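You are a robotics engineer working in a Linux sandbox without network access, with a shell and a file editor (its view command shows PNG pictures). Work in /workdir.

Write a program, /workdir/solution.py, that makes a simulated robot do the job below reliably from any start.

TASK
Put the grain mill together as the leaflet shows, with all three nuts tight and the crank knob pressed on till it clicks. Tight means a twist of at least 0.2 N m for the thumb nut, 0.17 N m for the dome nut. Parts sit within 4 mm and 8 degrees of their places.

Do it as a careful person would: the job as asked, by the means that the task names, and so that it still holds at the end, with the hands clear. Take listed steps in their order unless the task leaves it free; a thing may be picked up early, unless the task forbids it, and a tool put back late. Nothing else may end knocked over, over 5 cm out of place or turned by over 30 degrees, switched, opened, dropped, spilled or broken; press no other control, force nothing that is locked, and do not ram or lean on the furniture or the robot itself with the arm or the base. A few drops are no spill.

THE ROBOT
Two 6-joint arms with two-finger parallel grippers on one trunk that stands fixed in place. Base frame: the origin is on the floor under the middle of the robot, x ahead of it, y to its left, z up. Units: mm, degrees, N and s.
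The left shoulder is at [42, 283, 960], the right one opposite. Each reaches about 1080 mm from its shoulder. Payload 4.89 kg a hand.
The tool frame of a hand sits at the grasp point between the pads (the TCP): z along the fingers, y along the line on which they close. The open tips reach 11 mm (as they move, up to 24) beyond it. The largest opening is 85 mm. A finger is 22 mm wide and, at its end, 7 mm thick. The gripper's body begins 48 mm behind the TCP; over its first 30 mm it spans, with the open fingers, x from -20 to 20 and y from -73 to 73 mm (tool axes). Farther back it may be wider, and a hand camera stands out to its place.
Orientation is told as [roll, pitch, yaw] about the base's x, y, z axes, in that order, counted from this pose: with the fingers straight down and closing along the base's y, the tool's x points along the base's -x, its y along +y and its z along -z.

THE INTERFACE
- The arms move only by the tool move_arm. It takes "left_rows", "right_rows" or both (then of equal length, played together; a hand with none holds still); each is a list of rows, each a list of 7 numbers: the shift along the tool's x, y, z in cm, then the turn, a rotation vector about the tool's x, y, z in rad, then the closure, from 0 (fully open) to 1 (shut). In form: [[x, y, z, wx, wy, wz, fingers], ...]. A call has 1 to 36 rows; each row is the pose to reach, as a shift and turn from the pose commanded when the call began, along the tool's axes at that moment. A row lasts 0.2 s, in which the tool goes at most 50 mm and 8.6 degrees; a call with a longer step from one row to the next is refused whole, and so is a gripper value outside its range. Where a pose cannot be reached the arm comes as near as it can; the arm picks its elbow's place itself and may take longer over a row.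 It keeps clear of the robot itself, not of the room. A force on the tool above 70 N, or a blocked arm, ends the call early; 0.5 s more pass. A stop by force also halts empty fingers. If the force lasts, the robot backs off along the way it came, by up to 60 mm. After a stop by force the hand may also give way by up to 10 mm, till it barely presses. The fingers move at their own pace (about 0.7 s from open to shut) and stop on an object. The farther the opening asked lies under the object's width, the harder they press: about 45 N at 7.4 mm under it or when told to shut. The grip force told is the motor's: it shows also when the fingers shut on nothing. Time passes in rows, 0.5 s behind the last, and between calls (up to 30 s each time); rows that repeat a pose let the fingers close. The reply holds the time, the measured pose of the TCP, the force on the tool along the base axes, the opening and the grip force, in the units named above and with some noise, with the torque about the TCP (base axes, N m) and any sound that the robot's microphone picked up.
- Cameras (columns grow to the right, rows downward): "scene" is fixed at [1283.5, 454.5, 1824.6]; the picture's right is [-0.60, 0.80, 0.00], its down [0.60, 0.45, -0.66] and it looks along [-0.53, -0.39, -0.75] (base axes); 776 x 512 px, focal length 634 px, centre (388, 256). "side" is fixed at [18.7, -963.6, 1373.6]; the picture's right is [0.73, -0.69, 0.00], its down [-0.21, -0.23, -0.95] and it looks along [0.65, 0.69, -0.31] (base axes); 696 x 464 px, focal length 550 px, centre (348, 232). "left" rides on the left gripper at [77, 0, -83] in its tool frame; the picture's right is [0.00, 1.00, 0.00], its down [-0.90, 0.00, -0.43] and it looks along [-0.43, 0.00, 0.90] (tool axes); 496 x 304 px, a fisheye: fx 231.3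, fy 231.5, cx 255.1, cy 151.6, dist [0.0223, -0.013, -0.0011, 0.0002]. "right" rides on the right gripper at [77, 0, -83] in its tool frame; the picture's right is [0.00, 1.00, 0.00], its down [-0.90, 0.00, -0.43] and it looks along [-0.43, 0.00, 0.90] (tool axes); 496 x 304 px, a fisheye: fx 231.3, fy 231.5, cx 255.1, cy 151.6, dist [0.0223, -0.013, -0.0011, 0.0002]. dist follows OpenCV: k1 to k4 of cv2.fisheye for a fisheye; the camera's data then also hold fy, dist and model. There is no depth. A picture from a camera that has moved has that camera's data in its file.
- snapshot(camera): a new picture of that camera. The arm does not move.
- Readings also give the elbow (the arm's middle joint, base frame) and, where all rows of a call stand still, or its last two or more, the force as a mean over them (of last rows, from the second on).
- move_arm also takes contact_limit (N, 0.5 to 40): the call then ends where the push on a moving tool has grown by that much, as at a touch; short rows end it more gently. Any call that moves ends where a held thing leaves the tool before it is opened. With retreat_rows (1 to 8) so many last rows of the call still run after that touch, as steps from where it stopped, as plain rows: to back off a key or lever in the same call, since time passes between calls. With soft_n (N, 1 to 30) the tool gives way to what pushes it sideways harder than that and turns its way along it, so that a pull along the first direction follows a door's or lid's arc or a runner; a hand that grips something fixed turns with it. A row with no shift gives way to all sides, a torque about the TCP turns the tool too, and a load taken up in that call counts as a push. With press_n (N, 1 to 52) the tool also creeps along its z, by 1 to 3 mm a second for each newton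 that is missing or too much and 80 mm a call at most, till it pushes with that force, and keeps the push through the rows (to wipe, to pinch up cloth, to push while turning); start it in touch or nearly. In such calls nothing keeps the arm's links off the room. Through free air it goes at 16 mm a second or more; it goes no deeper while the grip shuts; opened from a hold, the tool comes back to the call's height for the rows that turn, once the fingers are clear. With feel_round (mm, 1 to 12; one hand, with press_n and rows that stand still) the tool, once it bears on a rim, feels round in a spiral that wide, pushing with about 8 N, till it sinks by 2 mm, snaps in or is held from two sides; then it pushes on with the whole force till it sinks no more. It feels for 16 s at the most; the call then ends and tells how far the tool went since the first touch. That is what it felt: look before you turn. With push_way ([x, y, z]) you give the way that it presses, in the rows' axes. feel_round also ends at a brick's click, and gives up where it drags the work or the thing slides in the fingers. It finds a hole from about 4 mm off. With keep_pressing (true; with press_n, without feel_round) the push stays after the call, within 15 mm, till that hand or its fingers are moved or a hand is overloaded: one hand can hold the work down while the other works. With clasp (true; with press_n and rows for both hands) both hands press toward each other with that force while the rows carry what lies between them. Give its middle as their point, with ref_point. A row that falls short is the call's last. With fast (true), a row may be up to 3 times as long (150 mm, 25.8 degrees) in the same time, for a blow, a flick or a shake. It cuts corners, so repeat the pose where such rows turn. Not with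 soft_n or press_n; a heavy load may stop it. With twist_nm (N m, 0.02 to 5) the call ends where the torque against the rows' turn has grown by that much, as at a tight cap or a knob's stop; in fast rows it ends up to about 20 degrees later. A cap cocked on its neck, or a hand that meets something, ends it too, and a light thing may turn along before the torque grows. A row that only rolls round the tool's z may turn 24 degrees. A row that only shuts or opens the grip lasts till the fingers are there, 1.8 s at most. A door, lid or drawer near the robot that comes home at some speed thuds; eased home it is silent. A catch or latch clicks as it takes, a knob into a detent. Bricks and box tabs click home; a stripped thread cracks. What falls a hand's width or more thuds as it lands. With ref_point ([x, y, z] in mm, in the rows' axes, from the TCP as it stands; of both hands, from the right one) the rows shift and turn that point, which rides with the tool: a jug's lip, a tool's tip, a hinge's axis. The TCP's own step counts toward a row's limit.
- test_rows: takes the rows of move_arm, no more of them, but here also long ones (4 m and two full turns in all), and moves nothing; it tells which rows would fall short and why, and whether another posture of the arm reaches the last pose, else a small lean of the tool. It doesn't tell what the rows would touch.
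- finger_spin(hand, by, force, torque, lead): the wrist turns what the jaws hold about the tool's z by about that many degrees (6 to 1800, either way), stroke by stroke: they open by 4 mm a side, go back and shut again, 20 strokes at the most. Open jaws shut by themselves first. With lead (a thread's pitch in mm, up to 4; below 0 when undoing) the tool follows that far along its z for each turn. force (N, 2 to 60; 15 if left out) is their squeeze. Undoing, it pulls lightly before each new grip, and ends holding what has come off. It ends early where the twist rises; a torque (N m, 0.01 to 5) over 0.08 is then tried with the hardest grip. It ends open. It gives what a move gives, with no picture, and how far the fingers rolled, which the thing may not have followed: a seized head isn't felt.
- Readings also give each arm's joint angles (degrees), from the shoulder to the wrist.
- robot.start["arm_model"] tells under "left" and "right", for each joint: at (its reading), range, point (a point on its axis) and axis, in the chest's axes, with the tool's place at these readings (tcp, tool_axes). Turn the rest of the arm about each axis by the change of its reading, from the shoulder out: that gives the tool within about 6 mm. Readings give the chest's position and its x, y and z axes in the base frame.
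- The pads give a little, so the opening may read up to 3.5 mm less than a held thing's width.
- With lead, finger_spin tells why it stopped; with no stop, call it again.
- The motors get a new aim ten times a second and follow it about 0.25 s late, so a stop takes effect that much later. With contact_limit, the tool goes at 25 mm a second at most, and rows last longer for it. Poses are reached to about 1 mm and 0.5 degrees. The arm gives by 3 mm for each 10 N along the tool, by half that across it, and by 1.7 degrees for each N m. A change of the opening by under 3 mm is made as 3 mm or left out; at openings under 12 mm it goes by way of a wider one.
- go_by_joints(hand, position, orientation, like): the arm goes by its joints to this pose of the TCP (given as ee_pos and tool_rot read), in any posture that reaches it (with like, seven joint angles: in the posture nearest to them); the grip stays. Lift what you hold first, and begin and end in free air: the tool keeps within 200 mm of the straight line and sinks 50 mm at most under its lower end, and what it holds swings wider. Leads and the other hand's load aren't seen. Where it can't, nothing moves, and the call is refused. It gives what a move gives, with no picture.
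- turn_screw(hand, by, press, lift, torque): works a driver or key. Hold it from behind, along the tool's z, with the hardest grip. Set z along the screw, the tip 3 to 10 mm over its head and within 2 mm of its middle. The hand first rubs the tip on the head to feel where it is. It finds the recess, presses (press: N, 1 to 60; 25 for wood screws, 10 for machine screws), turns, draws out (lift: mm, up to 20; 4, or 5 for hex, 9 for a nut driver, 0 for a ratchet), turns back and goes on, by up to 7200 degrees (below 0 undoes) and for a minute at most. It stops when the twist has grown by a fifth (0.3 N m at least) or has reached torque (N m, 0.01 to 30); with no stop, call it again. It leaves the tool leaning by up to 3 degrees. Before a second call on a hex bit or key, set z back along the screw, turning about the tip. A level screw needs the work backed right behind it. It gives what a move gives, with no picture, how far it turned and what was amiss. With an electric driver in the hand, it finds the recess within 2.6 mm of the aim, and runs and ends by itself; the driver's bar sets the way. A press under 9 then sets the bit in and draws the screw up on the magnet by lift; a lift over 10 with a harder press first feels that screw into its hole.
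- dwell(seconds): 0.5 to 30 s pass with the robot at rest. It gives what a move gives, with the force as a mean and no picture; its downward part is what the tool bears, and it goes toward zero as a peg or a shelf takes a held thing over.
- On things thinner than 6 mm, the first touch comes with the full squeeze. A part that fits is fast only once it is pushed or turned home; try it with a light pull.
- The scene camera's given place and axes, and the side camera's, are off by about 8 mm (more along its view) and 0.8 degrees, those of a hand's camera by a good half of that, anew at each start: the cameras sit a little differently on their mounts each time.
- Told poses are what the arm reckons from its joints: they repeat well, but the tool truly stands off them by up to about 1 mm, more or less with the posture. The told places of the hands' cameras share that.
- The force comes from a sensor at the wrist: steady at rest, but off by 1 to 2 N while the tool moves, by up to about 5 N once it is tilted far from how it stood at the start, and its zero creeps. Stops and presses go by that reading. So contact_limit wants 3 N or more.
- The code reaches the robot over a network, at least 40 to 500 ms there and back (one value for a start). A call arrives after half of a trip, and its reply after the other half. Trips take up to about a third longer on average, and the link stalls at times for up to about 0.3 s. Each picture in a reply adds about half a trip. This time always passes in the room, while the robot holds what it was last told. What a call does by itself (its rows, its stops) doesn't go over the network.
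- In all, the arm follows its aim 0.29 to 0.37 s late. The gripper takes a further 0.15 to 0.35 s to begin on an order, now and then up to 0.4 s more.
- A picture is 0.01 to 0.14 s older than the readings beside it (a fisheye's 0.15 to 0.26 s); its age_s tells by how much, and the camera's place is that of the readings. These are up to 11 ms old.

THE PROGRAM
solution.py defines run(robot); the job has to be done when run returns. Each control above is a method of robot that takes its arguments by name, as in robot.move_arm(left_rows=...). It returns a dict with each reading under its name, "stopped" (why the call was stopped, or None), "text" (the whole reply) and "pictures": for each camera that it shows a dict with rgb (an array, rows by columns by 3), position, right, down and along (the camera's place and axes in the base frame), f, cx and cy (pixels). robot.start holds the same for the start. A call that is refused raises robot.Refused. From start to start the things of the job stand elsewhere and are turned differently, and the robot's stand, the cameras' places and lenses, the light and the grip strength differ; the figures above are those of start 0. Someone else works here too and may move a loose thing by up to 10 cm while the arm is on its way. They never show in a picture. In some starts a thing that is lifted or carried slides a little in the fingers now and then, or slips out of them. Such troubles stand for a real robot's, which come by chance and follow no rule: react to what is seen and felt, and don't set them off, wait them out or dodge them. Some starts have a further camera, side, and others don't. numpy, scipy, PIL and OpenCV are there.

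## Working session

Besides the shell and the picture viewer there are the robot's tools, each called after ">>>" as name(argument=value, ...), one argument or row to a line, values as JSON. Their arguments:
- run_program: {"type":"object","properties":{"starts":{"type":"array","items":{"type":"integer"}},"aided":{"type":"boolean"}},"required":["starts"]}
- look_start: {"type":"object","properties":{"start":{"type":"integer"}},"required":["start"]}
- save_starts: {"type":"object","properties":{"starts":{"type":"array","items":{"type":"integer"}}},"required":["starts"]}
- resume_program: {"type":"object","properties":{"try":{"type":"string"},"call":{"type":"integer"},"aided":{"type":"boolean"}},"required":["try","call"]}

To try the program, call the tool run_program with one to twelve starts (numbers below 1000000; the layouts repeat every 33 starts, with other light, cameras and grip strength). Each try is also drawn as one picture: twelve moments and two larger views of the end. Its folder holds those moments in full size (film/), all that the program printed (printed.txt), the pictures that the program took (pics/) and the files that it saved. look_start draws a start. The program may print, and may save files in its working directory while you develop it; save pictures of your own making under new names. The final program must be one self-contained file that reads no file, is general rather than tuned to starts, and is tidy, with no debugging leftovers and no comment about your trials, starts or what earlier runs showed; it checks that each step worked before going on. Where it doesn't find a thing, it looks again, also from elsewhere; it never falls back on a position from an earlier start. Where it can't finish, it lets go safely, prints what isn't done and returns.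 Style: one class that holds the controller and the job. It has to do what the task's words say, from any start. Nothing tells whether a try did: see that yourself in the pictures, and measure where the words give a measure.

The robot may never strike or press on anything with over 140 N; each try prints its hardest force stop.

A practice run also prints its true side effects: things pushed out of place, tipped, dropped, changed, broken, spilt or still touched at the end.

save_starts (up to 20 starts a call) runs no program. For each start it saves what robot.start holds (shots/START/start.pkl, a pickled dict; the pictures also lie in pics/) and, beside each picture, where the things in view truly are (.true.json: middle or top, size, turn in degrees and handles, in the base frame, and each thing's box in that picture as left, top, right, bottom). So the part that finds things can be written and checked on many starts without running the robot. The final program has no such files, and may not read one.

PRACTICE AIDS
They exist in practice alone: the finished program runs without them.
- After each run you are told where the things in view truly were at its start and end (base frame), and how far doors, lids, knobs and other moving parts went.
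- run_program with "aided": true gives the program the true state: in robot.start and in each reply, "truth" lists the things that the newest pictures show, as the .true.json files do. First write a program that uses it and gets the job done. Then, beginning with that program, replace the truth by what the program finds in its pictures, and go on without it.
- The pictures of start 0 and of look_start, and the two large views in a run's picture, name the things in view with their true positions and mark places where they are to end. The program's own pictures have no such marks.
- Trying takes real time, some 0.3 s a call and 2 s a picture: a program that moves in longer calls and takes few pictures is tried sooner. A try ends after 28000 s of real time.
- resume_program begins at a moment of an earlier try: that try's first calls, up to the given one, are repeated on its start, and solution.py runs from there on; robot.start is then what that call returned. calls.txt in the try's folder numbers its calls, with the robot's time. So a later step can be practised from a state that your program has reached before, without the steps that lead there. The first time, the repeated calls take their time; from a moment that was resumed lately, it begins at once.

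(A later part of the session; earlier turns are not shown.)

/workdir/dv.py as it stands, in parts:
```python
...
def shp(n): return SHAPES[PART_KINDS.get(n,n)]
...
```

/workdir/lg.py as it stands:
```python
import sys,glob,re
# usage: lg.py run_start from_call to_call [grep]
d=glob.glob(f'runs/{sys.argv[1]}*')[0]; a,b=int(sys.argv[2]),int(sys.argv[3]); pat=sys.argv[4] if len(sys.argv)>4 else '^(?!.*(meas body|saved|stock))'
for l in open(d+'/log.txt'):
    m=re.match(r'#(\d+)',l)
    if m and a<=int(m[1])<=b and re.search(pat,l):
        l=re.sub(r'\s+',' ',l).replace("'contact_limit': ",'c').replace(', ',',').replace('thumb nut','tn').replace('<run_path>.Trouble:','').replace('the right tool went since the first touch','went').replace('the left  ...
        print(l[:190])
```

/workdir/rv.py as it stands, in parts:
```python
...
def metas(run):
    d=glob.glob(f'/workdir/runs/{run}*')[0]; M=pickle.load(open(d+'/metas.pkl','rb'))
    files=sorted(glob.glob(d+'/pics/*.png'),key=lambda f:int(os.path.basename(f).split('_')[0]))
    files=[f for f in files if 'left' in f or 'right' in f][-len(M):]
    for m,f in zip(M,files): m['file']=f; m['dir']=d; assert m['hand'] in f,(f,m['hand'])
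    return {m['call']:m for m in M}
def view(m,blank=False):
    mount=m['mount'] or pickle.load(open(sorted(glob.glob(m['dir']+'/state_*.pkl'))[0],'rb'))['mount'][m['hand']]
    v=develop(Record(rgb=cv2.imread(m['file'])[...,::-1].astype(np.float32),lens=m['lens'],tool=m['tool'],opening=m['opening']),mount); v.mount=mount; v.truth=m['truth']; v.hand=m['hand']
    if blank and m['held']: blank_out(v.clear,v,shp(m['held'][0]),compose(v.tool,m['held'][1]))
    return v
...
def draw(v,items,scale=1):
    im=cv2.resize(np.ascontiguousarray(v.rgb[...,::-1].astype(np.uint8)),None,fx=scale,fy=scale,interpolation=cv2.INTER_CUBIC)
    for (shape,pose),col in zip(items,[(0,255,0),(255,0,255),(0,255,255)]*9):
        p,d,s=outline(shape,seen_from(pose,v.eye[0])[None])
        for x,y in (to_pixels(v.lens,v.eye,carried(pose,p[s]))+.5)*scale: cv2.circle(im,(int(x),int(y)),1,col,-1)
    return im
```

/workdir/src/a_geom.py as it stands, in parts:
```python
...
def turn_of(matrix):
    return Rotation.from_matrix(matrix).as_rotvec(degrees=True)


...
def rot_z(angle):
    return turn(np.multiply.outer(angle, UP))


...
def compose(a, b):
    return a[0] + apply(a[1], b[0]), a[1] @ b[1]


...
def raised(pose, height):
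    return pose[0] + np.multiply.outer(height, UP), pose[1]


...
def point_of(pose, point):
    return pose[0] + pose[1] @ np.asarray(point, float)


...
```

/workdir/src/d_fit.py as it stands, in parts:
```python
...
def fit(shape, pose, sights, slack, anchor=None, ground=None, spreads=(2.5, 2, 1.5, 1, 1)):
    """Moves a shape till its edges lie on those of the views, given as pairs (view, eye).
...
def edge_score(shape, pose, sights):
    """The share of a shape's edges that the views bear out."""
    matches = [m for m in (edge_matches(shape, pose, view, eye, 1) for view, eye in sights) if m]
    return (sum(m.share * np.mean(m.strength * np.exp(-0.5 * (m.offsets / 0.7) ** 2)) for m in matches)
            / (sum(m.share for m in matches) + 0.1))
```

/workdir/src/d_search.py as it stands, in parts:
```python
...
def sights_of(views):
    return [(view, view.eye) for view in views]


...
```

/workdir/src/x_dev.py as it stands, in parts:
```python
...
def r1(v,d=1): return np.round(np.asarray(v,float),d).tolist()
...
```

```bash
cd /workdir && export OMP_NUM_THREADS=1 && python3 lg.py 033_start66 644 700 '.' | cut -c1-150; python3 - <<'E'
from rv import *
M=metas('033_start66')
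for k,m in M.items():
    if k>640: print(k,m['hand'],{n:(t['centre'],t['yaw']) for n,t in m['truth'].items() if n in('crank','tray','body')})
E
```

```text
#644 t1710 meas body 2 0.61 [0.5,0.2,-0.0] [-0.0,-0.0,-0.2] err [-0.4,1.9,0.5] tilt 0/0 yaw -89/-89 
#644 t1710 spin crank -0.8 err [0.1,1.9,0.0] tilt 0/0 yaw -89/-89 
#644 t1710 saved 20 at call 644 
#644 t1710 == 20 mount_tray cpu 170 
#648 t1722 meas body 2 0.61 [0.2,-0.8,-0.0] [-0.0,-0.0,0.1] err [-1.2,1.7,0.5] tilt 0/0 yaw -88/-89 
#653 t1734 confirm tray True 2 0.51 err [-0.1,1.1,1.0] tilt 1/0 yaw -90/-90 
#655 t1739 plan plan_step left -2.1 cost 1.0 play 20 tilt 15 drop 0 err [0.2,1.1,1.2] tilt 1/0 yaw -90/-90 
#656 t1742 l {c8} [-210.8,57.7,45.2] F [0.8,-0.2,1.1] Mz 0.0 op 24.8 0.0 q 7 
#660 t1753 gauge [-0.1,-0.1,-0.2] [0.5,-0.8,-0.3] 0.44 err [0.5,1.6,0.7] tilt 1/1 yaw -88/-88 
#662 t1758 l {c5} [-0.1,-150.3,10.8] F [-0.2,-0.4,-1.1] Mz 0.0 op 5.0 34.7 q 32 STOP 9 (left) 
#664 t1762 l {c5} [-0.5,-149.7,12.2] F [-1.0,-0.2,-0.6] Mz -0.12 op 5.3 34.5 q 31 STOP 9 (left) 
#666 t1766 l {c5} [-0.5,-150.1,9.9] F [-0.7,0.3,-0.9] Mz -0.12 op 5.0 34.5 q 32 STOP 9 (left) 
#668 t1770 l {c5} [1.7,-150.0,11.0] F [-0.7,-0.1,-0.7] Mz -0.13 op 5.0 35.0 q 32 STOP 9 (left) 
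#670 t1774 l {c5} [-2.1,-149.8,11.1] F [-0.9,0.0,0.0] Mz 0.01 op 5.0 34.1 q 32 STOP 9 (left) 
#672 t1778 l {c5} [2.3,-149.3,13.3] F [0.8,0.0,-0.9] Mz -0.03 op 5.0 34.5 q 32 STOP 10 (left) 
#674 t1783 l {c5} [-1.3,-138.0,13.1] F [-0.2,0.1,-0.6] Mz -0.03 op 5.0 35.1 q 31 
#675 t1788 l {c6} [-1.4,-84.1,12.7] F [-0.3,-1.7,0.1] Mz -0.06 op 5.0 34.9 q 28 
#677 t1793 l {} [-35.7,-123.6,112.5] F [0.6,-0.3,1.1] Mz 0.01 op 0.0 30.2 q -13 STOP 10 (left hand): the held thing left the tool 
#679 t1799 l {c6} [3.6,-204.5,45.2] F [-0.8,-0.9,5.1] Mz -0.02 op 0.0 29.5 q -140 STOP 3 (left) 
#680 t1801 l {c6} [3.4,-201.8,44.0] F [1.4,-0.3,1.7] Mz 0.0 op 0.0 29.7 q -141 STOP 5 (left) 
#681 t1803 !!!! CLEAR  the tray is not home 
#686 t1820 l {c6} [0.2,-205.6,40.1] F [1.5,0.3,1.7] Mz -0.03 op 0.0 29.8 q -142 STOP 6 (left) 
#687 t1822 l {c6} [0.5,-200.4,40.8] F [0.8,-1.6,3.2] Mz -0.05 op 0.0 29.3 q -143 STOP 8 (left) 
#688 t1824 !!!! CLEAR  the tray is not home 
#692 t1838 r {c6} [0.0,-195.3,40.9] F [-0.4,2.7,-2.3] Mz -0.33 op 0.0 26.9 q 30 STOP 8 (right) 
#693 t1846 r {c6} [0.3,-150.0,41.0] F [-1.3,2.6,-2.2] Mz -0.31 op 0.0 27.1 q 27 
#694 t1852 r {c6} [-0.0,-124.3,40.8] F [-1.6,2.4,-2.6] Mz -0.31 op 0.0 26.9 q 26 
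#699 t1861 meas body 2 0.65 [-0.5,3.2,-0.0] [0.0,0.0,-1.0] err [-1.0,1.2,0.5] tilt 0/0 yaw -89/-90 
#699 t1861 meas tray 2 0.47 [-1.4,1.5,0.2] [-1.0,1.3,0.4] err [-0.5,0.8,0.2] tilt 2/0 yaw -89/-90 
#699 t1861 saved 21 at call 699 
#699 t1861 !!!! CLEAR NoneType: None 
642 right {'body': ([685.0, -17.0, 1013.0], -89.0), 'crank': ([685.0, -62.0, 1145.0], -89.0), 'tray': ([751.0, 150.0, 946.0], -90.0)}
644 right {'body': ([685.0, -17.0, 1013.0], -89.0), 'crank': ([685.0, -62.0, 1145.0], -89.0), 'tray': ([751.0, 150.0, 946.0], -90.0)}
646 right {'body': ([685.0, -17.0, 1013.0], -89.0), 'crank': ([685.0, -62.0, 1145.0], -89.0), 'tray': ([751.0, 150.0, 946.0], -90.0)}
648 right {'body': ([685.0, -17.0, 1013.0], -89.0), 'crank': ([685.0, -62.0, 1145.0], -89.0), 'tray': ([751.0, 150.0, 946.0], -90.0)}
651 left {'body': ([685.0, -17.0, 1013.0], -89.0), 'crank': ([685.0, -62.0, 1145.0], -89.0), 'tray': ([751.0, 150.0, 946.0], -90.0)}
653 left {'body': ([685.0, -17.0, 1013.0], -89.0), 'crank': ([685.0, -62.0, 1145.0], -89.0), 'tray': ([751.0, 150.0, 946.0], -90.0)}
655 left {'body': ([685.0, -17.0, 1013.0], -89.0), 'crank': ([685.0, -62.0, 1145.0], -89.0), 'tray': ([751.0, 150.0, 946.0], -90.0)}
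660 left {'body': ([685.0, -17.0, 1013.0], -89.0), 'crank': ([685.0, -62.0, 1145.0], -89.0), 'tray': ([518.0, -22.0, 949.0], -88.0)}
697 right {'body': ([688.0, -16.0, 1013.0], -90.0), 'crank': ([681.0, -62.0, 1145.0], -100.0), 'tray': ([661.0, -15.0, 948.0], -90.0)}
699 right {'body': ([688.0, -16.0, 1013.0], -90.0), 'crank': ([681.0, -62.0, 1145.0], -100.0), 'tray': ([661.0, -15.0, 948.0], -90.0)}
```

```bash
cd /workdir && export OMP_NUM_THREADS=1 && sed -n 168,237p src/a_geom.py; cat trc.py; python3 trc.py 033_start66 675 700 | cut -c1-200
```

```text
def strain(matrices):
    """How awkward it is to pick something up with the tool leaning so, or with one finger lower than the other."""
    return (slant(matrices @ DOWN) / 40) ** 2 + (matrices[..., 2, 1] / 0.14) ** 2


def backed_off(pose, distance):
    """A tool pose drawn up from a grip, in the plane between the fingers."""
    return pose[0] + distance * unit(UP - pose[1][:, 1] * pose[1][2, 1]), pose[1]


def gripper_balls(opening):
    """The gripper as balls (x, y, z, radius) in the tool frame; the first twelve are the fingertips."""
    half, tip = opening / 2, tip_reach(opening)
    swing = 0.585 - np.arcsin((half - 5.6) / 57.15)
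    corner = vec(30.6 + 32 * np.cos(swing), -83.4 + 32 * np.sin(swing))
    side = [(x, half + 3.5, tip - z, 3.5) for x in (-8, 0, 8) for z in (3.2, 9)]
    tips = len(side)
    side += [(x, half + 5.3, tip - z, 5.3) for x in (-6, 6) for z in (16, 24, 32)]
    side += [(x, half + 14, tip - 42, 8) for x in (-6, 6)]
    side += [(x, y, z, 6) for x in (-13.5, 13.5) for y, z in np.linspace((12.7, -77), (half + 7, tip - 44), 6)]
    side += [(x, y, z, 9) for x in (-5, 5) for y, z in np.linspace((half + 24, tip - 52), corner, 4)]
    side += [(x, y, -54, 6) for x in (-14, 14) for y in (6, 18)]
    side += [(0, y, -z, 20) for y in (8, 22) for z in (68, 85, 100)]
    side = np.array(side, float)
    mirror = side * [1, -1, 1, 1]
    body = [(0, 0, -z, 43) for z in (128, 155, 185, 215)]
    body += [(-40, 0, -97, 21), (-40, 0, -112, 21), (83, 0, -100, 27), (55, 0, -118, 15)]
    return np.vstack([side[:tips], mirror[:tips], side[tips:], mirror[tips:], body])


def hand_balls(hand, pose, balls):
    """Centres and radii of the tool's balls and the wrist's housings at these tool poses."""
    centres = np.concatenate([carried(pose, balls[:, :3]), arm_posture(hand, pose).joints], -2)
    return centres, np.append(balls[:, 3], [58, 58, 58])


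# ---------------------------------------------------------------- obstacles

def block(centre, top, half=(0, 0), yaw=0, radius=0, hollow=0):
    """An upright prism that is solid below its top: a box, a disc or a ring."""
    ring, wall = ((radius + hollow) / 2, (radius - hollow) / 2) if hollow else (0, radius)
    return [centre[0], centre[1], np.radians(yaw), half[0], half[1], ring, wall, top]


COUNTER_BLOCK = block((700, 0), COUNTER, half=(2000, 2000), radius=5)


def block_offsets(blocks, centres):
    """For each point and block, the level distance to the block and the height over its top."""
    x, y, yaw, half_x, half_y, ring, wall, top = np.asarray(blocks, np.float32).T
    centres = centres.astype(np.float32)
    dx, dy = centres[..., :1] - x, centres[..., 1:2] - y
    u = np.maximum(abs(dx * np.cos(yaw) + dy * np.sin(yaw)) - half_x, 0)
    v = np.maximum(abs(dy * np.cos(yaw) - dx * np.sin(yaw)) - half_y, 0)
    return abs(np.sqrt(u * u + v * v) - ring) - wall, centres[..., 2:] - top


def gaps(blocks, centres, radii):
    """Each ball's distance to the nearest block."""
    aside, above = block_offsets(blocks, centres)
    outside = np.sqrt(np.maximum(aside, 0) ** 2 + np.maximum(above, 0) ** 2)
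    return (outside + np.minimum(np.maximum(aside, above), 0)).min(-1) - radii


def lift_needed(blocks, centres, radii):
    """How far a set of balls must rise (or may sink) to clear all blocks."""
    aside, above = block_offsets(blocks, centres)
    room = radii[:, None] ** 2 - np.maximum(aside, 0) ** 2
    return np.where(room > 0, np.sqrt(np.maximum(room, 0)) - above, -1e4).max((-2, -1))
import pickle,glob,sys
from solution import *
d=glob.glob(f'runs/{sys.argv[1]}*')[0]; a,b=int(sys.argv[2]),int(sys.argv[3])
for c,ctl,ar,s in pickle.load(open(d+'/trace.pkl','rb')):
    if a<=c<=b:
        for h in SIDE:
            if h+'_rows' in ar:
                R=np.array(ar[h+'_rows']); print(c,f"t{s['time_s']:.0f}",h[0],len(R),r1(R[-1,:3]*10),r1(np.degrees(R[-1,3:6]),0),'->',s[h+'_ee_pos'],r1(s[h+'_tool_rot'],0),'op',s[h+'_opening'],'q',r1(s[h+'_joint angles'],0),(s['stopped'] or '')[:200], Dev.extra(Record(state=s))[:200])
675 t1788 l 21 [-52.4, 0.3, 13.4] [0.0, 0.0, 0.0] -> [583.2, 28.9, 965.1] [0.0, -14.0, 1.0] op 5.0 q [28.0, 20.0, 0.0, 97.0, 130.0, 97.0, 28.0]  
676 t1790 l 2 [0.0, 0.0, 0.0] [0.0, 0.0, 0.0] -> [583.4, 29.1, 965.2] [0.0, -14.0, 1.0] op 13.9 q [28.0, 20.0, 0.0, 97.0, 130.0, 97.0, 28.0]  
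677 t1793 l 26 [81.8, -43.3, -55.6] [-40.0, -6.0, 159.0] -> [559.3, 16.9, 1027.5] [16.0, -15.0, -45.0] op 0.0 q [32.0, 14.0, 0.0, 98.0, 131.0, 102.0, -13.0] stopped in row 10 (left hand): the held thi
678 t1798 l 23 [43.3, -96.2, 37.7] [-27.0, 11.0, 132.0] -> [480.3, -24.4, 959.2] [1.0, 45.0, -177.0] op 0.0 q [46.0, 20.0, 0.0, 116.0, 170.0, 122.0, -141.0]  
679 t1799 l 20 [43.8, -1.8, 49.2] [-1.0, 0.0, 1.0] -> [479.5, -24.7, 960.2] [0.0, 45.0, -177.0] op 0.0 q [46.0, 20.0, 0.0, 116.0, 169.0, 122.0, -140.0] stopped in row 3 (left hand): the force on the t
680 t1801 l 36 [30.8, -0.9, 34.2] [-0.0, 0.0, 1.0] -> [482.2, -24.4, 959.0] [0.0, 45.0, -177.0] op 0.0 q [46.0, 20.0, 0.0, 116.0, 170.0, 122.0, -141.0] stopped in row 5 (left hand): the force on the t
681 t1803 l 6 [-17.7, -0.6, -17.6] [0.0, 0.0, 0.0] -> [458.0, -24.7, 959.1] [0.0, 45.0, -177.0] op 0.0 q [48.0, 19.0, 0.0, 118.0, 169.0, 123.0, -139.0]  
682 t1809 l 24 [139.5, -479.0, -154.6] [59.0, -8.0, -155.0] -> [423.5, 454.0, 1164.8] [1.0, -3.0, -12.0] op 39.9 q [-28.0, -23.0, 0.0, 106.0, 86.0, 88.0, -40.0]  
683 t1810 l 3 [9.6, 34.8, -15.4] [0.0, 3.0, -12.0] -> [420.7, 490.0, 1179.4] [0.0, 0.0, -0.0] op 39.9 q [-32.0, -20.0, 0.0, 101.0, 81.0, 90.0, -33.0]  
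684 t1816 l 23 [-42.9, -467.3, 190.1] [-58.0, -7.0, 153.0] -> [462.5, 22.2, 989.6] [13.0, 39.0, -158.0] op 0.0 q [42.0, 10.0, 0.0, 122.0, 163.0, 117.0, -128.0]  
685 t1818 l 6 [-31.6, 37.1, 27.8] [-1.0, 4.0, 15.0] -> [466.0, -21.3, 954.7] [-0.0, 45.0, -178.0] op 0.0 q [47.0, 19.0, 0.0, 119.0, 171.0, 122.0, -141.0]  
686 t1820 l 23 [56.3, 0.0, 56.2] [-0.0, -0.0, -0.0] -> [478.3, -21.3, 955.1] [-0.0, 45.0, -178.0] op 0.0 q [46.0, 20.0, 0.0, 118.0, 172.0, 122.0, -142.0] stopped in row 6 (left hand): the force on the
687 t1822 l 36 [32.4, 0.0, 32.4] [-0.0, -0.0, 0.0] -> [483.5, -21.4, 955.8] [-0.0, 45.0, -178.0] op 0.0 q [45.0, 20.0, 0.0, 117.0, 172.0, 121.0, -143.0] stopped in row 8 (left hand): the force on the 
688 t1824 l 6 [-17.7, -0.0, -17.7] [0.0, 0.0, 0.0] -> [458.8, -21.2, 954.9] [-0.0, 45.0, -178.0] op 0.0 q [48.0, 19.0, 0.0, 119.0, 171.0, 122.0, -141.0]  
689 t1830 l 24 [126.8, -457.7, -156.6] [55.0, -10.0, -150.0] -> [425.5, 435.6, 1155.3] [2.0, -5.0, -19.0] op 39.9 q [-25.0, -24.0, 0.0, 108.0, 89.0, 88.0, -44.0]  
690 t1832 l 4 [20.2, 51.1, -24.4] [1.0, 5.0, -19.0] -> [421.4, 490.4, 1179.2] [-0.0, 0.0, -0.0] op 39.9 q [-32.0, -20.0, 0.0, 101.0, 81.0, 90.0, -33.0]  
691 t1836 r 17 [-47.5, 468.6, 225.0] [-1.0, -45.0, -2.0] -> [469.0, -21.2, 955.1] [0.0, -45.0, 1.0] op 0.0 q [42.0, 16.0, 0.0, 125.0, 178.0, 117.0, 31.0]  
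692 t1838 r 23 [-55.0, 0.0, 55.0] [-0.0, 0.0, -0.0] -> [488.6, -20.8, 955.9] [0.0, -45.0, 1.0] op 0.0 q [40.0, 17.0, 0.0, 124.0, 178.0, 116.0, 30.0] stopped in row 8 (right hand): the force on the too
693 t1846 r 36 [-32.3, 0.0, 32.5] [-0.0, 0.0, -0.0] -> [533.9, -19.8, 956.0] [0.0, -45.0, 1.0] op 0.0 q [37.0, 20.0, 0.0, 119.0, 178.0, 114.0, 27.0]  
694 t1852 r 22 [-17.9, 0.1, 18.2] [0.0, 0.0, -0.0] -> [559.6, -18.8, 955.8] [0.0, -45.0, 1.0] op 0.0 q [35.0, 22.0, 0.0, 116.0, 178.0, 113.0, 26.0]  
695 t1854 r 6 [17.7, -0.0, -17.7] [0.0, 0.0, 0.0] -> [535.3, -19.5, 956.0] [0.0, -45.0, 1.0] op 0.0 q [37.0, 20.0, 0.0, 119.0, 178.0, 114.0, 27.0]  
696 t1857 r 13 [-145.2, 2.1, -64.4] [1.0, 25.0, 1.0] -> [591.8, -15.1, 1103.4] [-0.0, -20.0, 0.0] op 39.9 q [29.0, 15.0, 0.0, 86.0, 118.0, 100.0, 28.0]  
698 t1861 r 12 [11.0, -67.9, 18.3] [-21.0, -14.0, -40.0] -> [587.8, -83.9, 1083.5] [0.0, -35.0, 45.0] op 39.9 q [13.0, 4.0, 0.0, 110.0, 144.0, 72.0, -27.0]  
700 t1865 r 13 [276.8, -168.4, -312.4] [14.0, 33.0, 44.0] -> [420.7, -490.2, 1181.5] [0.0, 0.0, 0.0] op 39.9 q [-32.0, -20.0, 0.0, 100.0, 81.0, 90.0, -33.0]  
```

View /workdir/runs/033_start66/film.png

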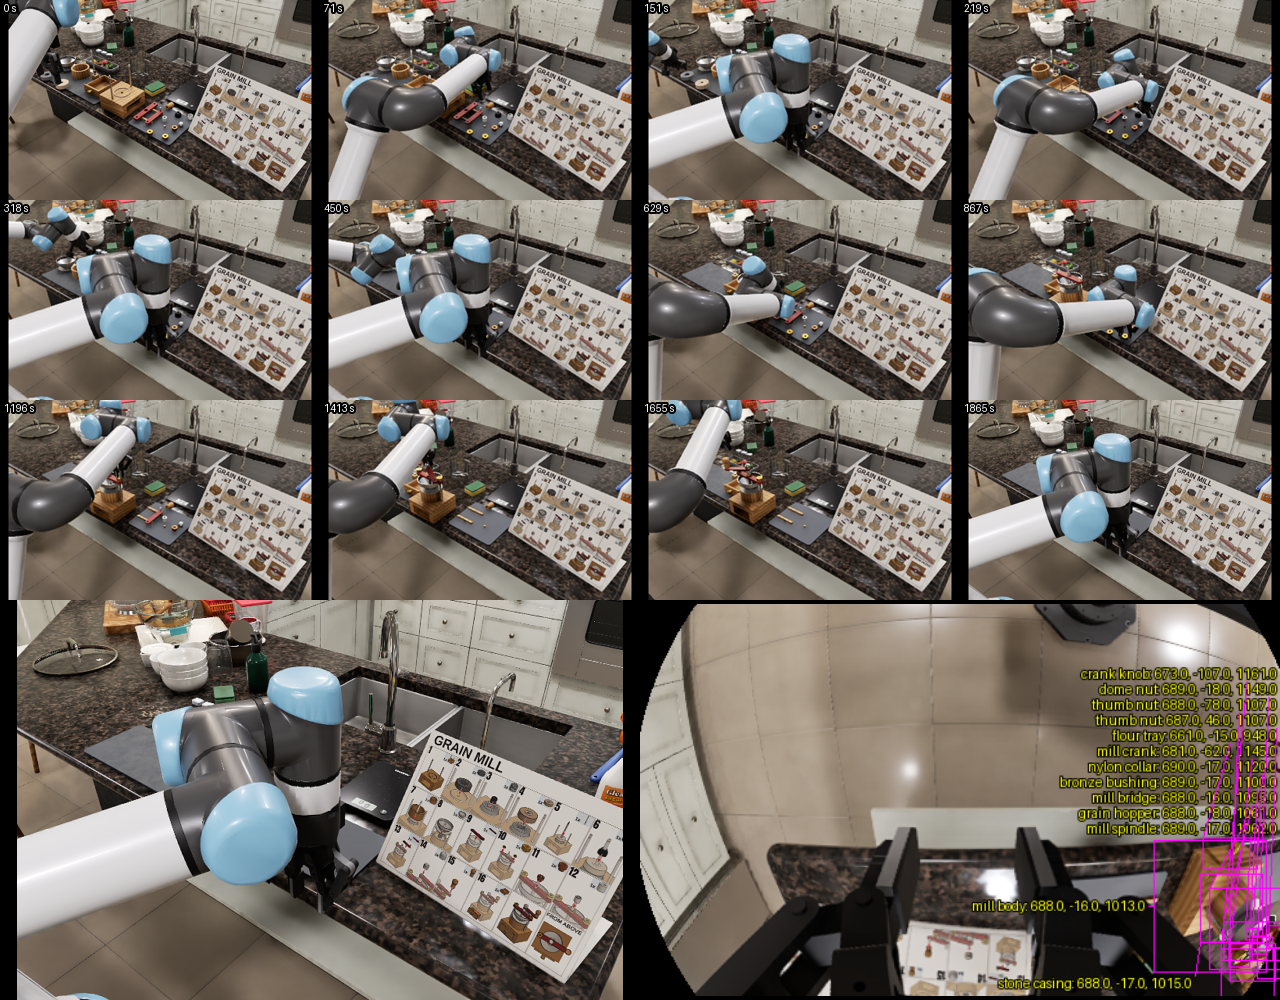

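```bash
cd /workdir && export OMP_NUM_THREADS=1 && python3 lg.py 033_start68 614 700 '.' | cut -c1-130; echo; python3 lg.py 033_start76 519 700 '.' | cut -c1-130; echo;  python3 lg.py 033_start69 545 700 '.' | cut -c1-100
```

```text
#614 t1506 meas body 2 0.75 [-0.0,0.1,-0.0] [-0.0,0.0,-0.1] err [0.5,-0.3,0.5] tilt 0/0 yaw -90/-90 
#618 t1514 confirm tray True 2 0.48 err [-1.3,-0.3,-0.7] tilt 0/0 yaw 12/12 
#618 t1514 plan plan_step NONE 
#622 t1524 confirm tray True 2 0.56 err [0.8,0.4,0.5] tilt 1/0 yaw 11/12 
#624 t1530 plan plan_move left -0.3 cost 0.0 play 20 tilt 1 drop 0 err [1.4,0.7,0.7] tilt 1/0 yaw 12/12 
#625 t1533 l {c8} [-154.5,-88.7,44.4] F [0.5,0.3,0.2] Mz -0.01 op 25.1 0.0 q -72 
#629 t1545 l {c5} [-335.2,-38.5,8.8] F [1.0,0.2,0.8] Mz -0.02 op 4.9 31.3 q -70 STOP 24 (left) 
#634 t1552 confirm tray True 2 0.50 err [-0.6,-1.3,0.0] tilt 0/0 yaw 30/30 
#636 t1559 plan plan_step left -3.1 cost 1.0 play 20 tilt 15 drop 0 err [-0.6,-1.2,0.6] tilt 0/0 yaw 30/30 
#637 t1562 l {c8} [-344.3,10.1,46.1] F [-0.4,-0.2,0.5] Mz -0.02 op 24.8 0.0 q 113 
#641 t1573 gauge [-0.0,0.0,0.2] [1.1,-0.4,0.3] 0.36 err [-0.4,-1.5,-0.0] tilt 1/0 yaw -91/-90 
#643 t1577 l {c5} [0.4,-153.1,11.0] F [-1.4,-0.2,-0.4] Mz 0.01 op 4.9 31.6 q 31 STOP 7 (left) 
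#645 t1580 l {c5} [0.1,-152.8,12.2] F [-0.5,-0.6,-0.8] Mz 0.0 op 4.9 31.7 q 31 STOP 7 (left) 
#647 t1584 l {c5} [-0.1,-152.8,10.1] F [-0.8,-0.2,-0.3] Mz 0.01 op 4.9 31.1 q 31 STOP 7 (left) 
#649 t1586 l {c5} [2.0,-153.0,10.8] F [-1.0,-0.3,-0.3] Mz 0.02 op 4.9 32.1 q 31 STOP 7 (left) 
#651 t1590 l {c5} [-1.6,-152.9,10.8] F [-0.9,0.0,0.1] Mz 0.01 op 4.9 31.6 q 31 STOP 7 (left) 
#653 t1595 l {c5} [1.5,-138.1,13.3] F [-0.1,0.0,-0.8] Mz -0.01 op 4.9 31.7 q 30 
#654 t1600 l {c6} [2.2,-83.9,13.0] F [0.5,-0.5,-0.6] Mz 0.02 op 4.9 31.5 q 28 
#659 t1618 r {c6} [0.1,-138.5,40.3] F [3.5,-1.8,0.1] Mz 0.13 op 0.0 24.1 q -143 
#660 t1620 r {c6} [-0.3,-128.2,40.0] F [2.9,-1.4,-0.5] Mz 0.11 op 0.0 24.3 q -144 STOP 12 (right) 
#666 t1634 meas body 2 0.58 [-0.6,-0.9,-0.0] [0.0,-0.0,0.0] err [-0.4,0.3,0.5] tilt 0/0 yaw -90/-90 
#666 t1634 meas tray 2 0.55 [1.4,2.1,-0.2] [0.3,-1.4,-0.3] err [0.2,-0.4,-0.2] tilt 1/0 yaw -91/-90 
#666 t1634 saved 21 at call 666 
#666 t1634 !!!! CLEAR NoneType: None 

#519 t1418 meas body 2 0.76 [0.4,-0.2,-0.0] [0.0,-0.0,-0.0] err [-0.3,-0.4,0.5] tilt 0/0 yaw -90/-90 
#524 t1430 confirm tray True 2 0.52 err [-0.4,1.4,1.4] tilt 0/0 yaw -94/-94 
#526 t1435 plan plan_step left -2.1 cost 1.0 play 20 tilt 15 drop 0 err [-0.3,1.2,1.6] tilt 1/0 yaw -94/-94 
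#527 t1439 l {c8} [-216.5,-2.7,46.6] F [1.3,-0.2,1.3] Mz 0.01 op 24.9 0.0 q 4 
#531 t1449 gauge [-0.2,-0.2,-0.3] [0.9,-0.1,-0.6] 0.36 err [-1.2,1.0,0.4] tilt 1/1 yaw -90/-90 
#533 t1455 l {c5} [-0.0,-151.8,10.9] F [-0.3,-0.2,-0.2] Mz 0.02 op 4.8 30.7 q 30 STOP 8 (left) 
#535 t1459 l {c5} [-0.1,-151.7,12.2] F [0.9,-0.2,-0.9] Mz 0.0 op 5.3 30.1 q 30 STOP 8 (left) 
#537 t1462 l {c5} [0.1,-152.0,9.7] F [0.5,-0.8,-0.7] Mz 0.03 op 4.8 30.6 q 30 STOP 8 (left) 
#539 t1466 l {c5} [2.0,-152.1,10.7] F [-0.4,-0.1,-0.9] Mz 0.03 op 4.8 30.4 q 30 STOP 8 (left) 
#541 t1470 l {c5} [-1.8,-152.0,11.1] F [0.4,-0.8,-0.5] Mz -0.02 op 4.8 30.6 q 30 STOP 8 (left) 
#543 t1474 l {c5} [2.1,-150.7,12.6] F [0.2,-1.0,0.3] Mz -0.09 op 5.3 29.7 q 30 STOP 10 (left) 
#545 t1478 l {c5} [-2.2,-151.2,11.9] F [0.8,-0.4,-0.1] Mz -0.02 op 5.3 30.8 q 30 STOP 8 (left) 
#547 t1482 l {c5} [2.4,-151.4,10.2] F [0.2,-0.6,-0.1] Mz -0.02 op 4.8 30.5 q 31 STOP 8 (left) 
#549 t1486 l {c5} [-1.8,-151.8,9.8] F [0.9,-0.4,-0.1] Mz 0.03 op 4.8 30.5 q 30 STOP 8 (left) 
#552 t1491 gauge [-0.1,-0.1,-0.2] [0.8,-0.1,-0.5] 0.35 err [-0.6,1.3,1.3] tilt 0/1 yaw -90/-90 
#554 t1497 l {c5} [0.1,-151.5,11.0] F [-0.1,0.0,0.5] Mz -0.01 op 4.8 30.3 q 30 STOP 8 (left) 
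#556 t1502 l {c5} [-0.2,-138.1,12.4] F [1.7,0.0,-0.3] Mz 0.0 op 4.8 30.8 q 30 
#557 t1508 l {c6} [-0.3,-84.0,12.7] F [1.3,-0.4,-0.5] Mz 0.02 op 4.8 30.9 q 27 
#559 t1512 l {} [-33.8,-125.8,113.0] F [2.3,-0.1,1.0] Mz 0.02 op 0.0 26.5 q -18 STOP 11 (left hand): the held thing left the tool 
#562 t1522 l {c6} [2.6,-201.0,46.2] F [-0.7,-5.8,14.6] Mz 0.04 op 0.0 26.6 q -144 STOP 3 (left) 
#563 t1523 l {c6} [2.7,-201.2,45.9] F [1.7,-1.1,1.8] Mz 0.1 op 0.0 26.7 q -145 STOP 4 (left) 
#564 t1525 !!!! CLEAR  the tray is not home 
#568 t1539 r {c6} [-0.4,-205.9,39.4] F [2.4,2.1,4.1] Mz -0.24 op 0.0 24.0 q 33 STOP 5 (right) 
#569 t1542 r {c6} [-0.1,-198.8,40.9] F [2.0,1.9,4.1] Mz -0.23 op 0.0 23.8 q 32 STOP 9 (right) 
#570 t1544 !!!! CLEAR  the tray is not home 
#573 t1555 r {c6} [-0.2,-190.6,40.6] F [2.3,2.0,3.8] Mz -0.24 op 0.0 26.5 q 31 STOP 9 (right) 
#574 t1563 r {c6} [-0.2,-144.4,39.8] F [1.6,2.0,4.2] Mz -0.23 op 0.0 26.7 q 28 
#575 t1568 r {c6} [-0.4,-124.7,39.9] F [1.2,2.1,4.0] Mz -0.25 op 0.0 26.3 q 27 
#580 t1577 meas body 2 0.73 [-2.2,6.6,-0.0] [0.0,0.0,-1.0] err [0.3,-0.2,0.5] tilt 0/0 yaw -91/-91 
#580 t1577 meas tray 2 0.63 [-1.6,-2.3,0.9] [-0.9,0.5,0.2] err [0.1,-0.2,0.9] tilt 1/0 yaw -91/-91 
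#580 t1577 saved 21 at call 580 
#580 t1577 !!!! CLEAR NoneType: None 

#548 t1389 meas body 2 0.76 [-0.2,0.4,0.0] [0.0,-0.0,0.1] err [0.3,-0.5,0.5] tilt 0/0 yaw -90/-90 
#552 t1398 confirm tray True 2 0.55 err [-0.6,-2.6,0.3] tilt 0/0 yaw 79/79 
#554 t1401 plan plan_step left -5.2 cost 2.0 play 20 tilt 30 drop 0 err [-0.9,-2.4,-0.1] tilt 0/0 ya
#555 t1404 l {c8} [-212.1,-15.8,45.7] F [-2.9,1.5,0.3] Mz 0.14 op 25.2 0.0 q -9 
#560 t1418 gauge [-0.0,0.1,0.1] [0.0,-0.7,0.1] 0.51 err [-0.0,-3.1,4.1] tilt 1/1 yaw -90/-90 
#562 t1423 l {c5} [0.4,-151.0,11.2] F [0.4,-0.3,-0.7] Mz 0.0 op 4.8 27.0 q -150 STOP 9 (left) 
#564 t1426 l {c5} [0.5,-151.0,12.3] F [0.1,0.4,-0.1] Mz 0.02 op 4.8 26.4 q -149 STOP 8 (left) 
#566 t1430 l {c5} [0.0,-151.2,10.2] F [0.5,0.6,0.0] Mz -0.02 op 4.8 26.6 q -150 STOP 8 (left) 
#568 t1433 l {c5} [2.1,-150.9,11.5] F [1.2,0.8,-0.6] Mz -0.03 op 4.8 27.3 q -149 STOP 9 (left) 
#570 t1436 l {c5} [-2.0,-151.1,11.3] F [0.3,0.8,-0.1] Mz -0.03 op 4.8 27.5 q -150 STOP 8 (left) 
#572 t1440 l {c5} [2.3,-151.2,12.7] F [0.3,1.1,-0.4] Mz -0.05 op 4.8 27.1 q -149 STOP 8 (left) 
#574 t1443 l {c5} [-1.8,-151.1,12.9] F [0.7,0.4,-0.6] Mz -0.02 op 4.8 26.2 q -150 STOP 8 (left) 
#576 t1446 l {c5} [2.1,-151.2,10.1] F [0.6,0.3,-0.1] Mz -0.03 op 4.8 27.3 q -149 STOP 8 (left) 
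#578 t1450 l {c5} [-2.0,-151.2,10.0] F [0.4,0.8,0.1] Mz -0.02 op 4.8 26.4 q -150 STOP 8 (left) 
#581 t1454 gauge [-0.0,0.0,0.1] [0.1,-0.7,0.2] 0.52 err [-0.1,-2.6,4.5] tilt 0/0 yaw -90/-90 
#583 t1460 l {c5} [0.4,-150.9,11.1] F [1.2,0.6,-0.4] Mz -0.07 op 4.8 26.5 q -149 STOP 9 (left) 
#585 t1463 l {c5} [0.3,-151.2,12.5] F [0.4,0.7,0.5] Mz 0.01 op 4.8 27.0 q -149 STOP 8 (left) 
#587 t1466 l {c5} [0.4,-151.1,10.4] F [0.3,0.7,-0.1] Mz 0.02 op 4.8 26.9 q -149 STOP 8 (left) 
#589 t1470 l {c5} [2.5,-151.0,11.4] F [0.6,-0.1,0.1] Mz 0.04 op 4.8 27.1 q -149 STOP 9 (left) 
#591 t1473 l {c5} [-1.6,-151.0,11.2] F [0.4,1.1,0.0] Mz -0.07 op 4.8 26.5 q -150 STOP 8 (left) 
#593 t1476 l {c5} [2.3,-151.1,13.0] F [0.4,0.5,0.3] Mz 0.01 op 4.8 27.2 q -149 STOP 9 (left) 
#595 t1480 l {c5} [-1.8,-150.9,13.1] F [0.2,0.9,0.5] Mz -0.04 op 4.8 26.5 q -150 STOP 9 (left) 
#597 t1483 l {c5} [2.5,-150.9,9.8] F [0.8,1.1,-0.6] Mz -0.06 op 4.8 27.0 q -149 STOP 9 (left) 
#599 t1487 l {c5} [-1.2,-150.9,9.8] F [0.8,0.3,-1.1] Mz -0.08 op 4.8 27.4 q -150 STOP 9 (left) 
#602 t1492 gauge [0.0,0.1,0.1] [-0.0,-0.6,0.1] 0.51 err [0.0,-2.9,4.2] tilt 0/1 yaw -90/-90 
#604 t1497 l {c5} [0.1,-150.7,11.1] F [0.3,0.2,-0.8] Mz 0.0 op 4.8 27.3 q -149 STOP 9 (left) 
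#606 t1500 l {c5} [0.4,-150.8,12.7] F [0.5,0.8,-0.7] Mz 0.02 op 4.8 27.1 q -149 STOP 9 (left) 
#608 t1504 l {c5} [0.5,-150.6,10.2] F [0.5,0.5,-0.5] Mz 0.02 op 4.8 26.8 q -149 STOP 9 (left) 
#610 t1507 l {c5} [2.2,-150.6,11.8] F [0.9,0.1,-0.5] Mz 0.02 op 4.8 26.6 q -149 STOP 9 (left) 
#612 t1510 l {c5} [-1.8,-150.6,11.5] F [0.8,-0.1,-1.0] Mz 0.01 op 4.8 26.5 q -150 STOP 9 (left) 
#614 t1514 l {c5} [2.1,-150.8,13.5] F [1.3,0.2,-0.3] Mz -0.02 op 4.8 27.2 q -149 STOP 9 (left) 
#616 t1517 l {c5} [-1.6,-150.7,12.9] F [0.7,0.0,-0.4] Mz 0.01 op 4.8 26.9 q -150 STOP 9 (left) 
#618 t1521 l {c5} [2.2,-150.8,10.0] F [0.4,0.3,-1.2] Mz -0.03 op 4.8 27.2 q -149 STOP 9 (left) 
#620 t1524 l {c5} [-1.7,-150.8,10.1] F [0.4,1.3,-0.1] Mz -0.07 op 4.8 26.3 q -150 STOP 8 (left) 
#621 t1526 !!!! CLEAR  the tray does not go into the body 
#624 t1540 l {c5} [-170.7,-43.2,12.3] F [-1.5,1.0,1.3] Mz 0.09 op 4.8 27.2 q -9 STOP 21 (left) 
#630 t1552 meas body 2 0.79 [0.8,0.4,-0.0] [-0.0,-0.0,-0.0] err [-0.3,-1.4,0.5] tilt 0/0 yaw -90/-90
#634 t1558 confirm tray True 2 0.56 err [-0.3,-2.0,0.5] tilt 1/0 yaw 78/79 
#636 t1564 plan plan_step left -5.2 cost 2.0 play 20 tilt 30 drop 0 err [0.1,-0.4,0.5] tilt 1/0 yaw 
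#637 t1567 l {c8} [-210.8,-16.7,45.2] F [-2.9,1.6,-0.3] Mz 0.12 op 24.8 0.0 q -10 
#642 t1581 gauge SLID [-0.8,-0.0,0.8] [0.1,-5.6,0.1] 0.53 err [0.1,-2.2,4.3] tilt 6/1 yaw -90/-90 
#644 t1587 l {c5} [0.3,-138.6,11.0] F [2.5,0.4,-0.3] Mz -0.02 op 4.8 26.8 q -151 
#645 t1590 l {c6} [-0.3,-106.6,12.2] F [6.7,0.8,1.1] Mz 0.04 op 4.8 26.7 q -152 STOP 13 (left) 
#646 t1592 l {c6} [0.1,-104.2,12.3] F [7.1,0.3,2.9] Mz 0.02 op 4.8 26.6 q -152 STOP 4 (left) 
#647 t1593 l {c8} [-0.0,-100.4,13.1] F [5.1,1.7,3.0] Mz -0.13 op 5.2 26.6 q -153 STOP 5 (left) 
#649 t1598 l {c5} [0.0,-153.4,11.6] F [1.0,0.6,0.2] Mz -0.01 op 5.2 27.1 q -150 STOP 7 (left) 
#651 t1601 l {c5} [0.0,-153.4,9.5] F [1.8,0.3,0.3] Mz 0.03 op 5.2 26.9 q -150 STOP 7 (left) 
#653 t1604 l {c5} [2.4,-153.4,10.9] F [1.3,0.3,-0.3] Mz 0.01 op 5.2 26.7 q -149 STOP 6 (left) 
#655 t1607 l {c5} [-2.0,-153.5,10.7] F [1.6,0.4,-0.1] Mz 0.01 op 5.2 27.3 q -150 STOP 7 (left) 
#657 t1610 l {c5} [2.1,-153.5,12.2] F [1.1,0.4,0.2] Mz -0.01 op 4.8 27.4 q -149 STOP 6 (left) 
#659 t1613 l {c5} [-2.0,-153.4,12.4] F [1.0,0.8,0.0] Mz -0.03 op 5.2 26.8 q -150 STOP 6 (left) 
#661 t1616 l {c5} [2.2,-153.5,9.9] F [1.1,0.5,-0.2] Mz -0.02 op 4.8 27.1 q -149 STOP 7 (left) 
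#663 t1619 l {c5} [-2.0,-153.5,9.4] F [0.6,-0.2,-0.6] Mz 0.07 op 5.2 26.5 q -150 STOP 7 (left) 
#666 t1624 gauge SLID [-2.9,0.2,4.1] [-0.4,0.3,-0.5] 0.53 err [-0.2,-3.4,3.5] tilt 1/4 yaw -90/-90 
#668 t1630 l {c5} [-0.4,-137.9,11.2] F [2.4,0.8,0.2] Mz -0.06 op 4.8 26.9 q -151 
#669 t1634 l {c6} [0.6,-102.5,12.3] F [2.6,0.3,1.6] Mz -0.03 op 4.8 26.6 q -153 STOP 15 (left) 
#670 t1635 l {c6} [-0.5,-97.1,12.5] F [6.5,2.0,3.9] Mz -0.12 op 4.8 26.9 q -154 STOP 4 (left) 
#671 t1637 l {c8} [0.1,-88.9,13.0] F [5.1,1.4,3.3] Mz -0.05 op 5.2 27.1 q -154 STOP 7 (left) 
#677 t1659 r {c6} [0.3,-137.4,40.7] F [-1.3,-1.6,0.7] Mz 0.24 op 0.0 19.4 q -142 
#678 t1662 r {c6} [0.3,-127.1,40.8] F [-1.0,-0.9,1.2] Mz 0.2 op 0.0 18.9 q -143 STOP 12 (right) 
#684 t1675 meas body 2 0.75 [-0.6,0.9,-0.0] [0.0,-0.0,-0.0] err [0.6,-0.8,0.5] tilt 0/0 yaw -90/-90 
#684 t1675 meas tray 2 0.61 [-0.3,2.5,0.4] [1.1,-0.9,0.5] err [1.4,0.1,0.4] tilt 1/0 yaw -90/-90 
#684 t1675 saved 21 at call 684 
#684 t1675 !!!! CLEAR NoneType: None 
```

```bash
cd /workdir && export OMP_NUM_THREADS=1 && cat > t.py <<'E'
from rv import *
ims=[]
for run,k in (('033_start69',560),('033_start66',660),('033_start76',531),('033_start68',641)):
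    m=metas(run)[k]; v=view(m); t=m['truth']['tray']; P=compose(v.tool,m['held'][1]); sh=shp('tray')
    print(run,t,r1(v.tool[0]),r1(point_of(P,sh.centre)),r1(sh.centre))
    for sl in ((1,1,1,1,1,1),(3,3,3,3,3,3)):
      for dz in (0,-4):
        Q=fit(sh,raised(P,dz),sights_of([v]),sl); print('   ',sl[0],dz,r1(point_of(Q,sh.centre)-t['centre']),r1(turn_of(rot_z(90)@Q[1])),f'{edge_score(sh,Q,sights_of([v])):.2f}')
    ims.append(draw(v,[(sh,P)],1.4))
cv2.imwrite('v.png',np.vstack([np.hstack(ims[:2]),np.hstack(ims[2:])]))
E
python3 t.py
```

```text
033_start69 {'name': 'flour tray', 'centre': [494.0, 92.0, 945.0], 'size': [112.0, 153.0, 46.0], 'yaw': -90.0, 'tilt': 1, 'foot_top_z': [920.0, 970.0]} [474.8, 43.5, 964.3] [494.0, 88.9, 949.2] [0.0, 0.1, 23.0]
    1 0 [2.2, -3.5, 4.5] [-1.2, 0.1, -0.1] 0.56
    1 -4 [-1.5, -2.9, -0.4] [2.5, 0.2, -0.5] 0.58
    3 0 [2.6, -3.6, 4.6] [-1.5, 0.2, 0.1] 0.58
    3 -4 [-1.7, -2.9, -0.7] [3.5, 0.3, -0.6] 0.58
033_start66 {'name': 'flour tray', 'centre': [518.0, -22.0, 949.0], 'size': [112.0, 153.0, 46.0], 'yaw': -88.0, 'tilt': 1, 'foot_top_z': [925.0, 973.0]} [501.4, 24.8, 963.6] [518.5, -20.3, 949.6] [0.0, 0.1, 23.0]
    1 0 [0.6, 1.4, 1.7] [1.3, 0.2, 2.5] 0.49
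    1 -4 [1.6, 1.6, -0.9] [0.1, 0.5, 2.5] 0.52
    3 0 [0.6, 1.4, 1.8] [1.3, 0.3, 2.5] 0.49
    3 -4 [1.6, 1.6, -0.9] [0.2, 0.5, 2.6] 0.52
033_start76 {'name': 'flour tray', 'centre': [519.0, -22.0, 949.0], 'size': [112.0, 153.0, 46.0], 'yaw': -90.0, 'tilt': 1, 'foot_top_z': [925.0, 972.0]} [503.2, 24.8, 964.2] [517.7, -20.8, 949.1] [0.0, 0.1, 23.0]
    1 0 [-0.2, 1.0, 1.4] [1.4, 0.4, 0.4] 0.47
    1 -4 [-0.4, 0.7, -2.8] [0.6, -1.1, 0.8] 0.33
    3 0 [-0.1, 1.0, 1.5] [1.4, 0.5, 0.5] 0.47
    3 -4 [-0.4, 0.7, -2.8] [0.7, -1.2, 0.8] 0.32
033_start68 {'name': 'flour tray', 'centre': [502.0, 82.0, 949.0], 'size': [112.0, 153.0, 46.0], 'yaw': -90.0, 'tilt': 0, 'foot_top_z': [925.0, 972.0]} [485.6, 35.0, 963.9] [501.5, 80.5, 949.1] [0.0, 0.1, 23.0]
    1 0 [1.2, -1.1, -1.1] [0.7, -0.4, -0.8] 0.47
    1 -4 [0.1, -0.8, -2.0] [0.6, 0.6, -0.9] 0.38
    3 0 [1.4, -1.1, -1.2] [0.7, -0.3, -0.8] 0.47
    3 -4 [0.2, -0.8, -1.9] [0.6, 0.5, -0.9] 0.38
```

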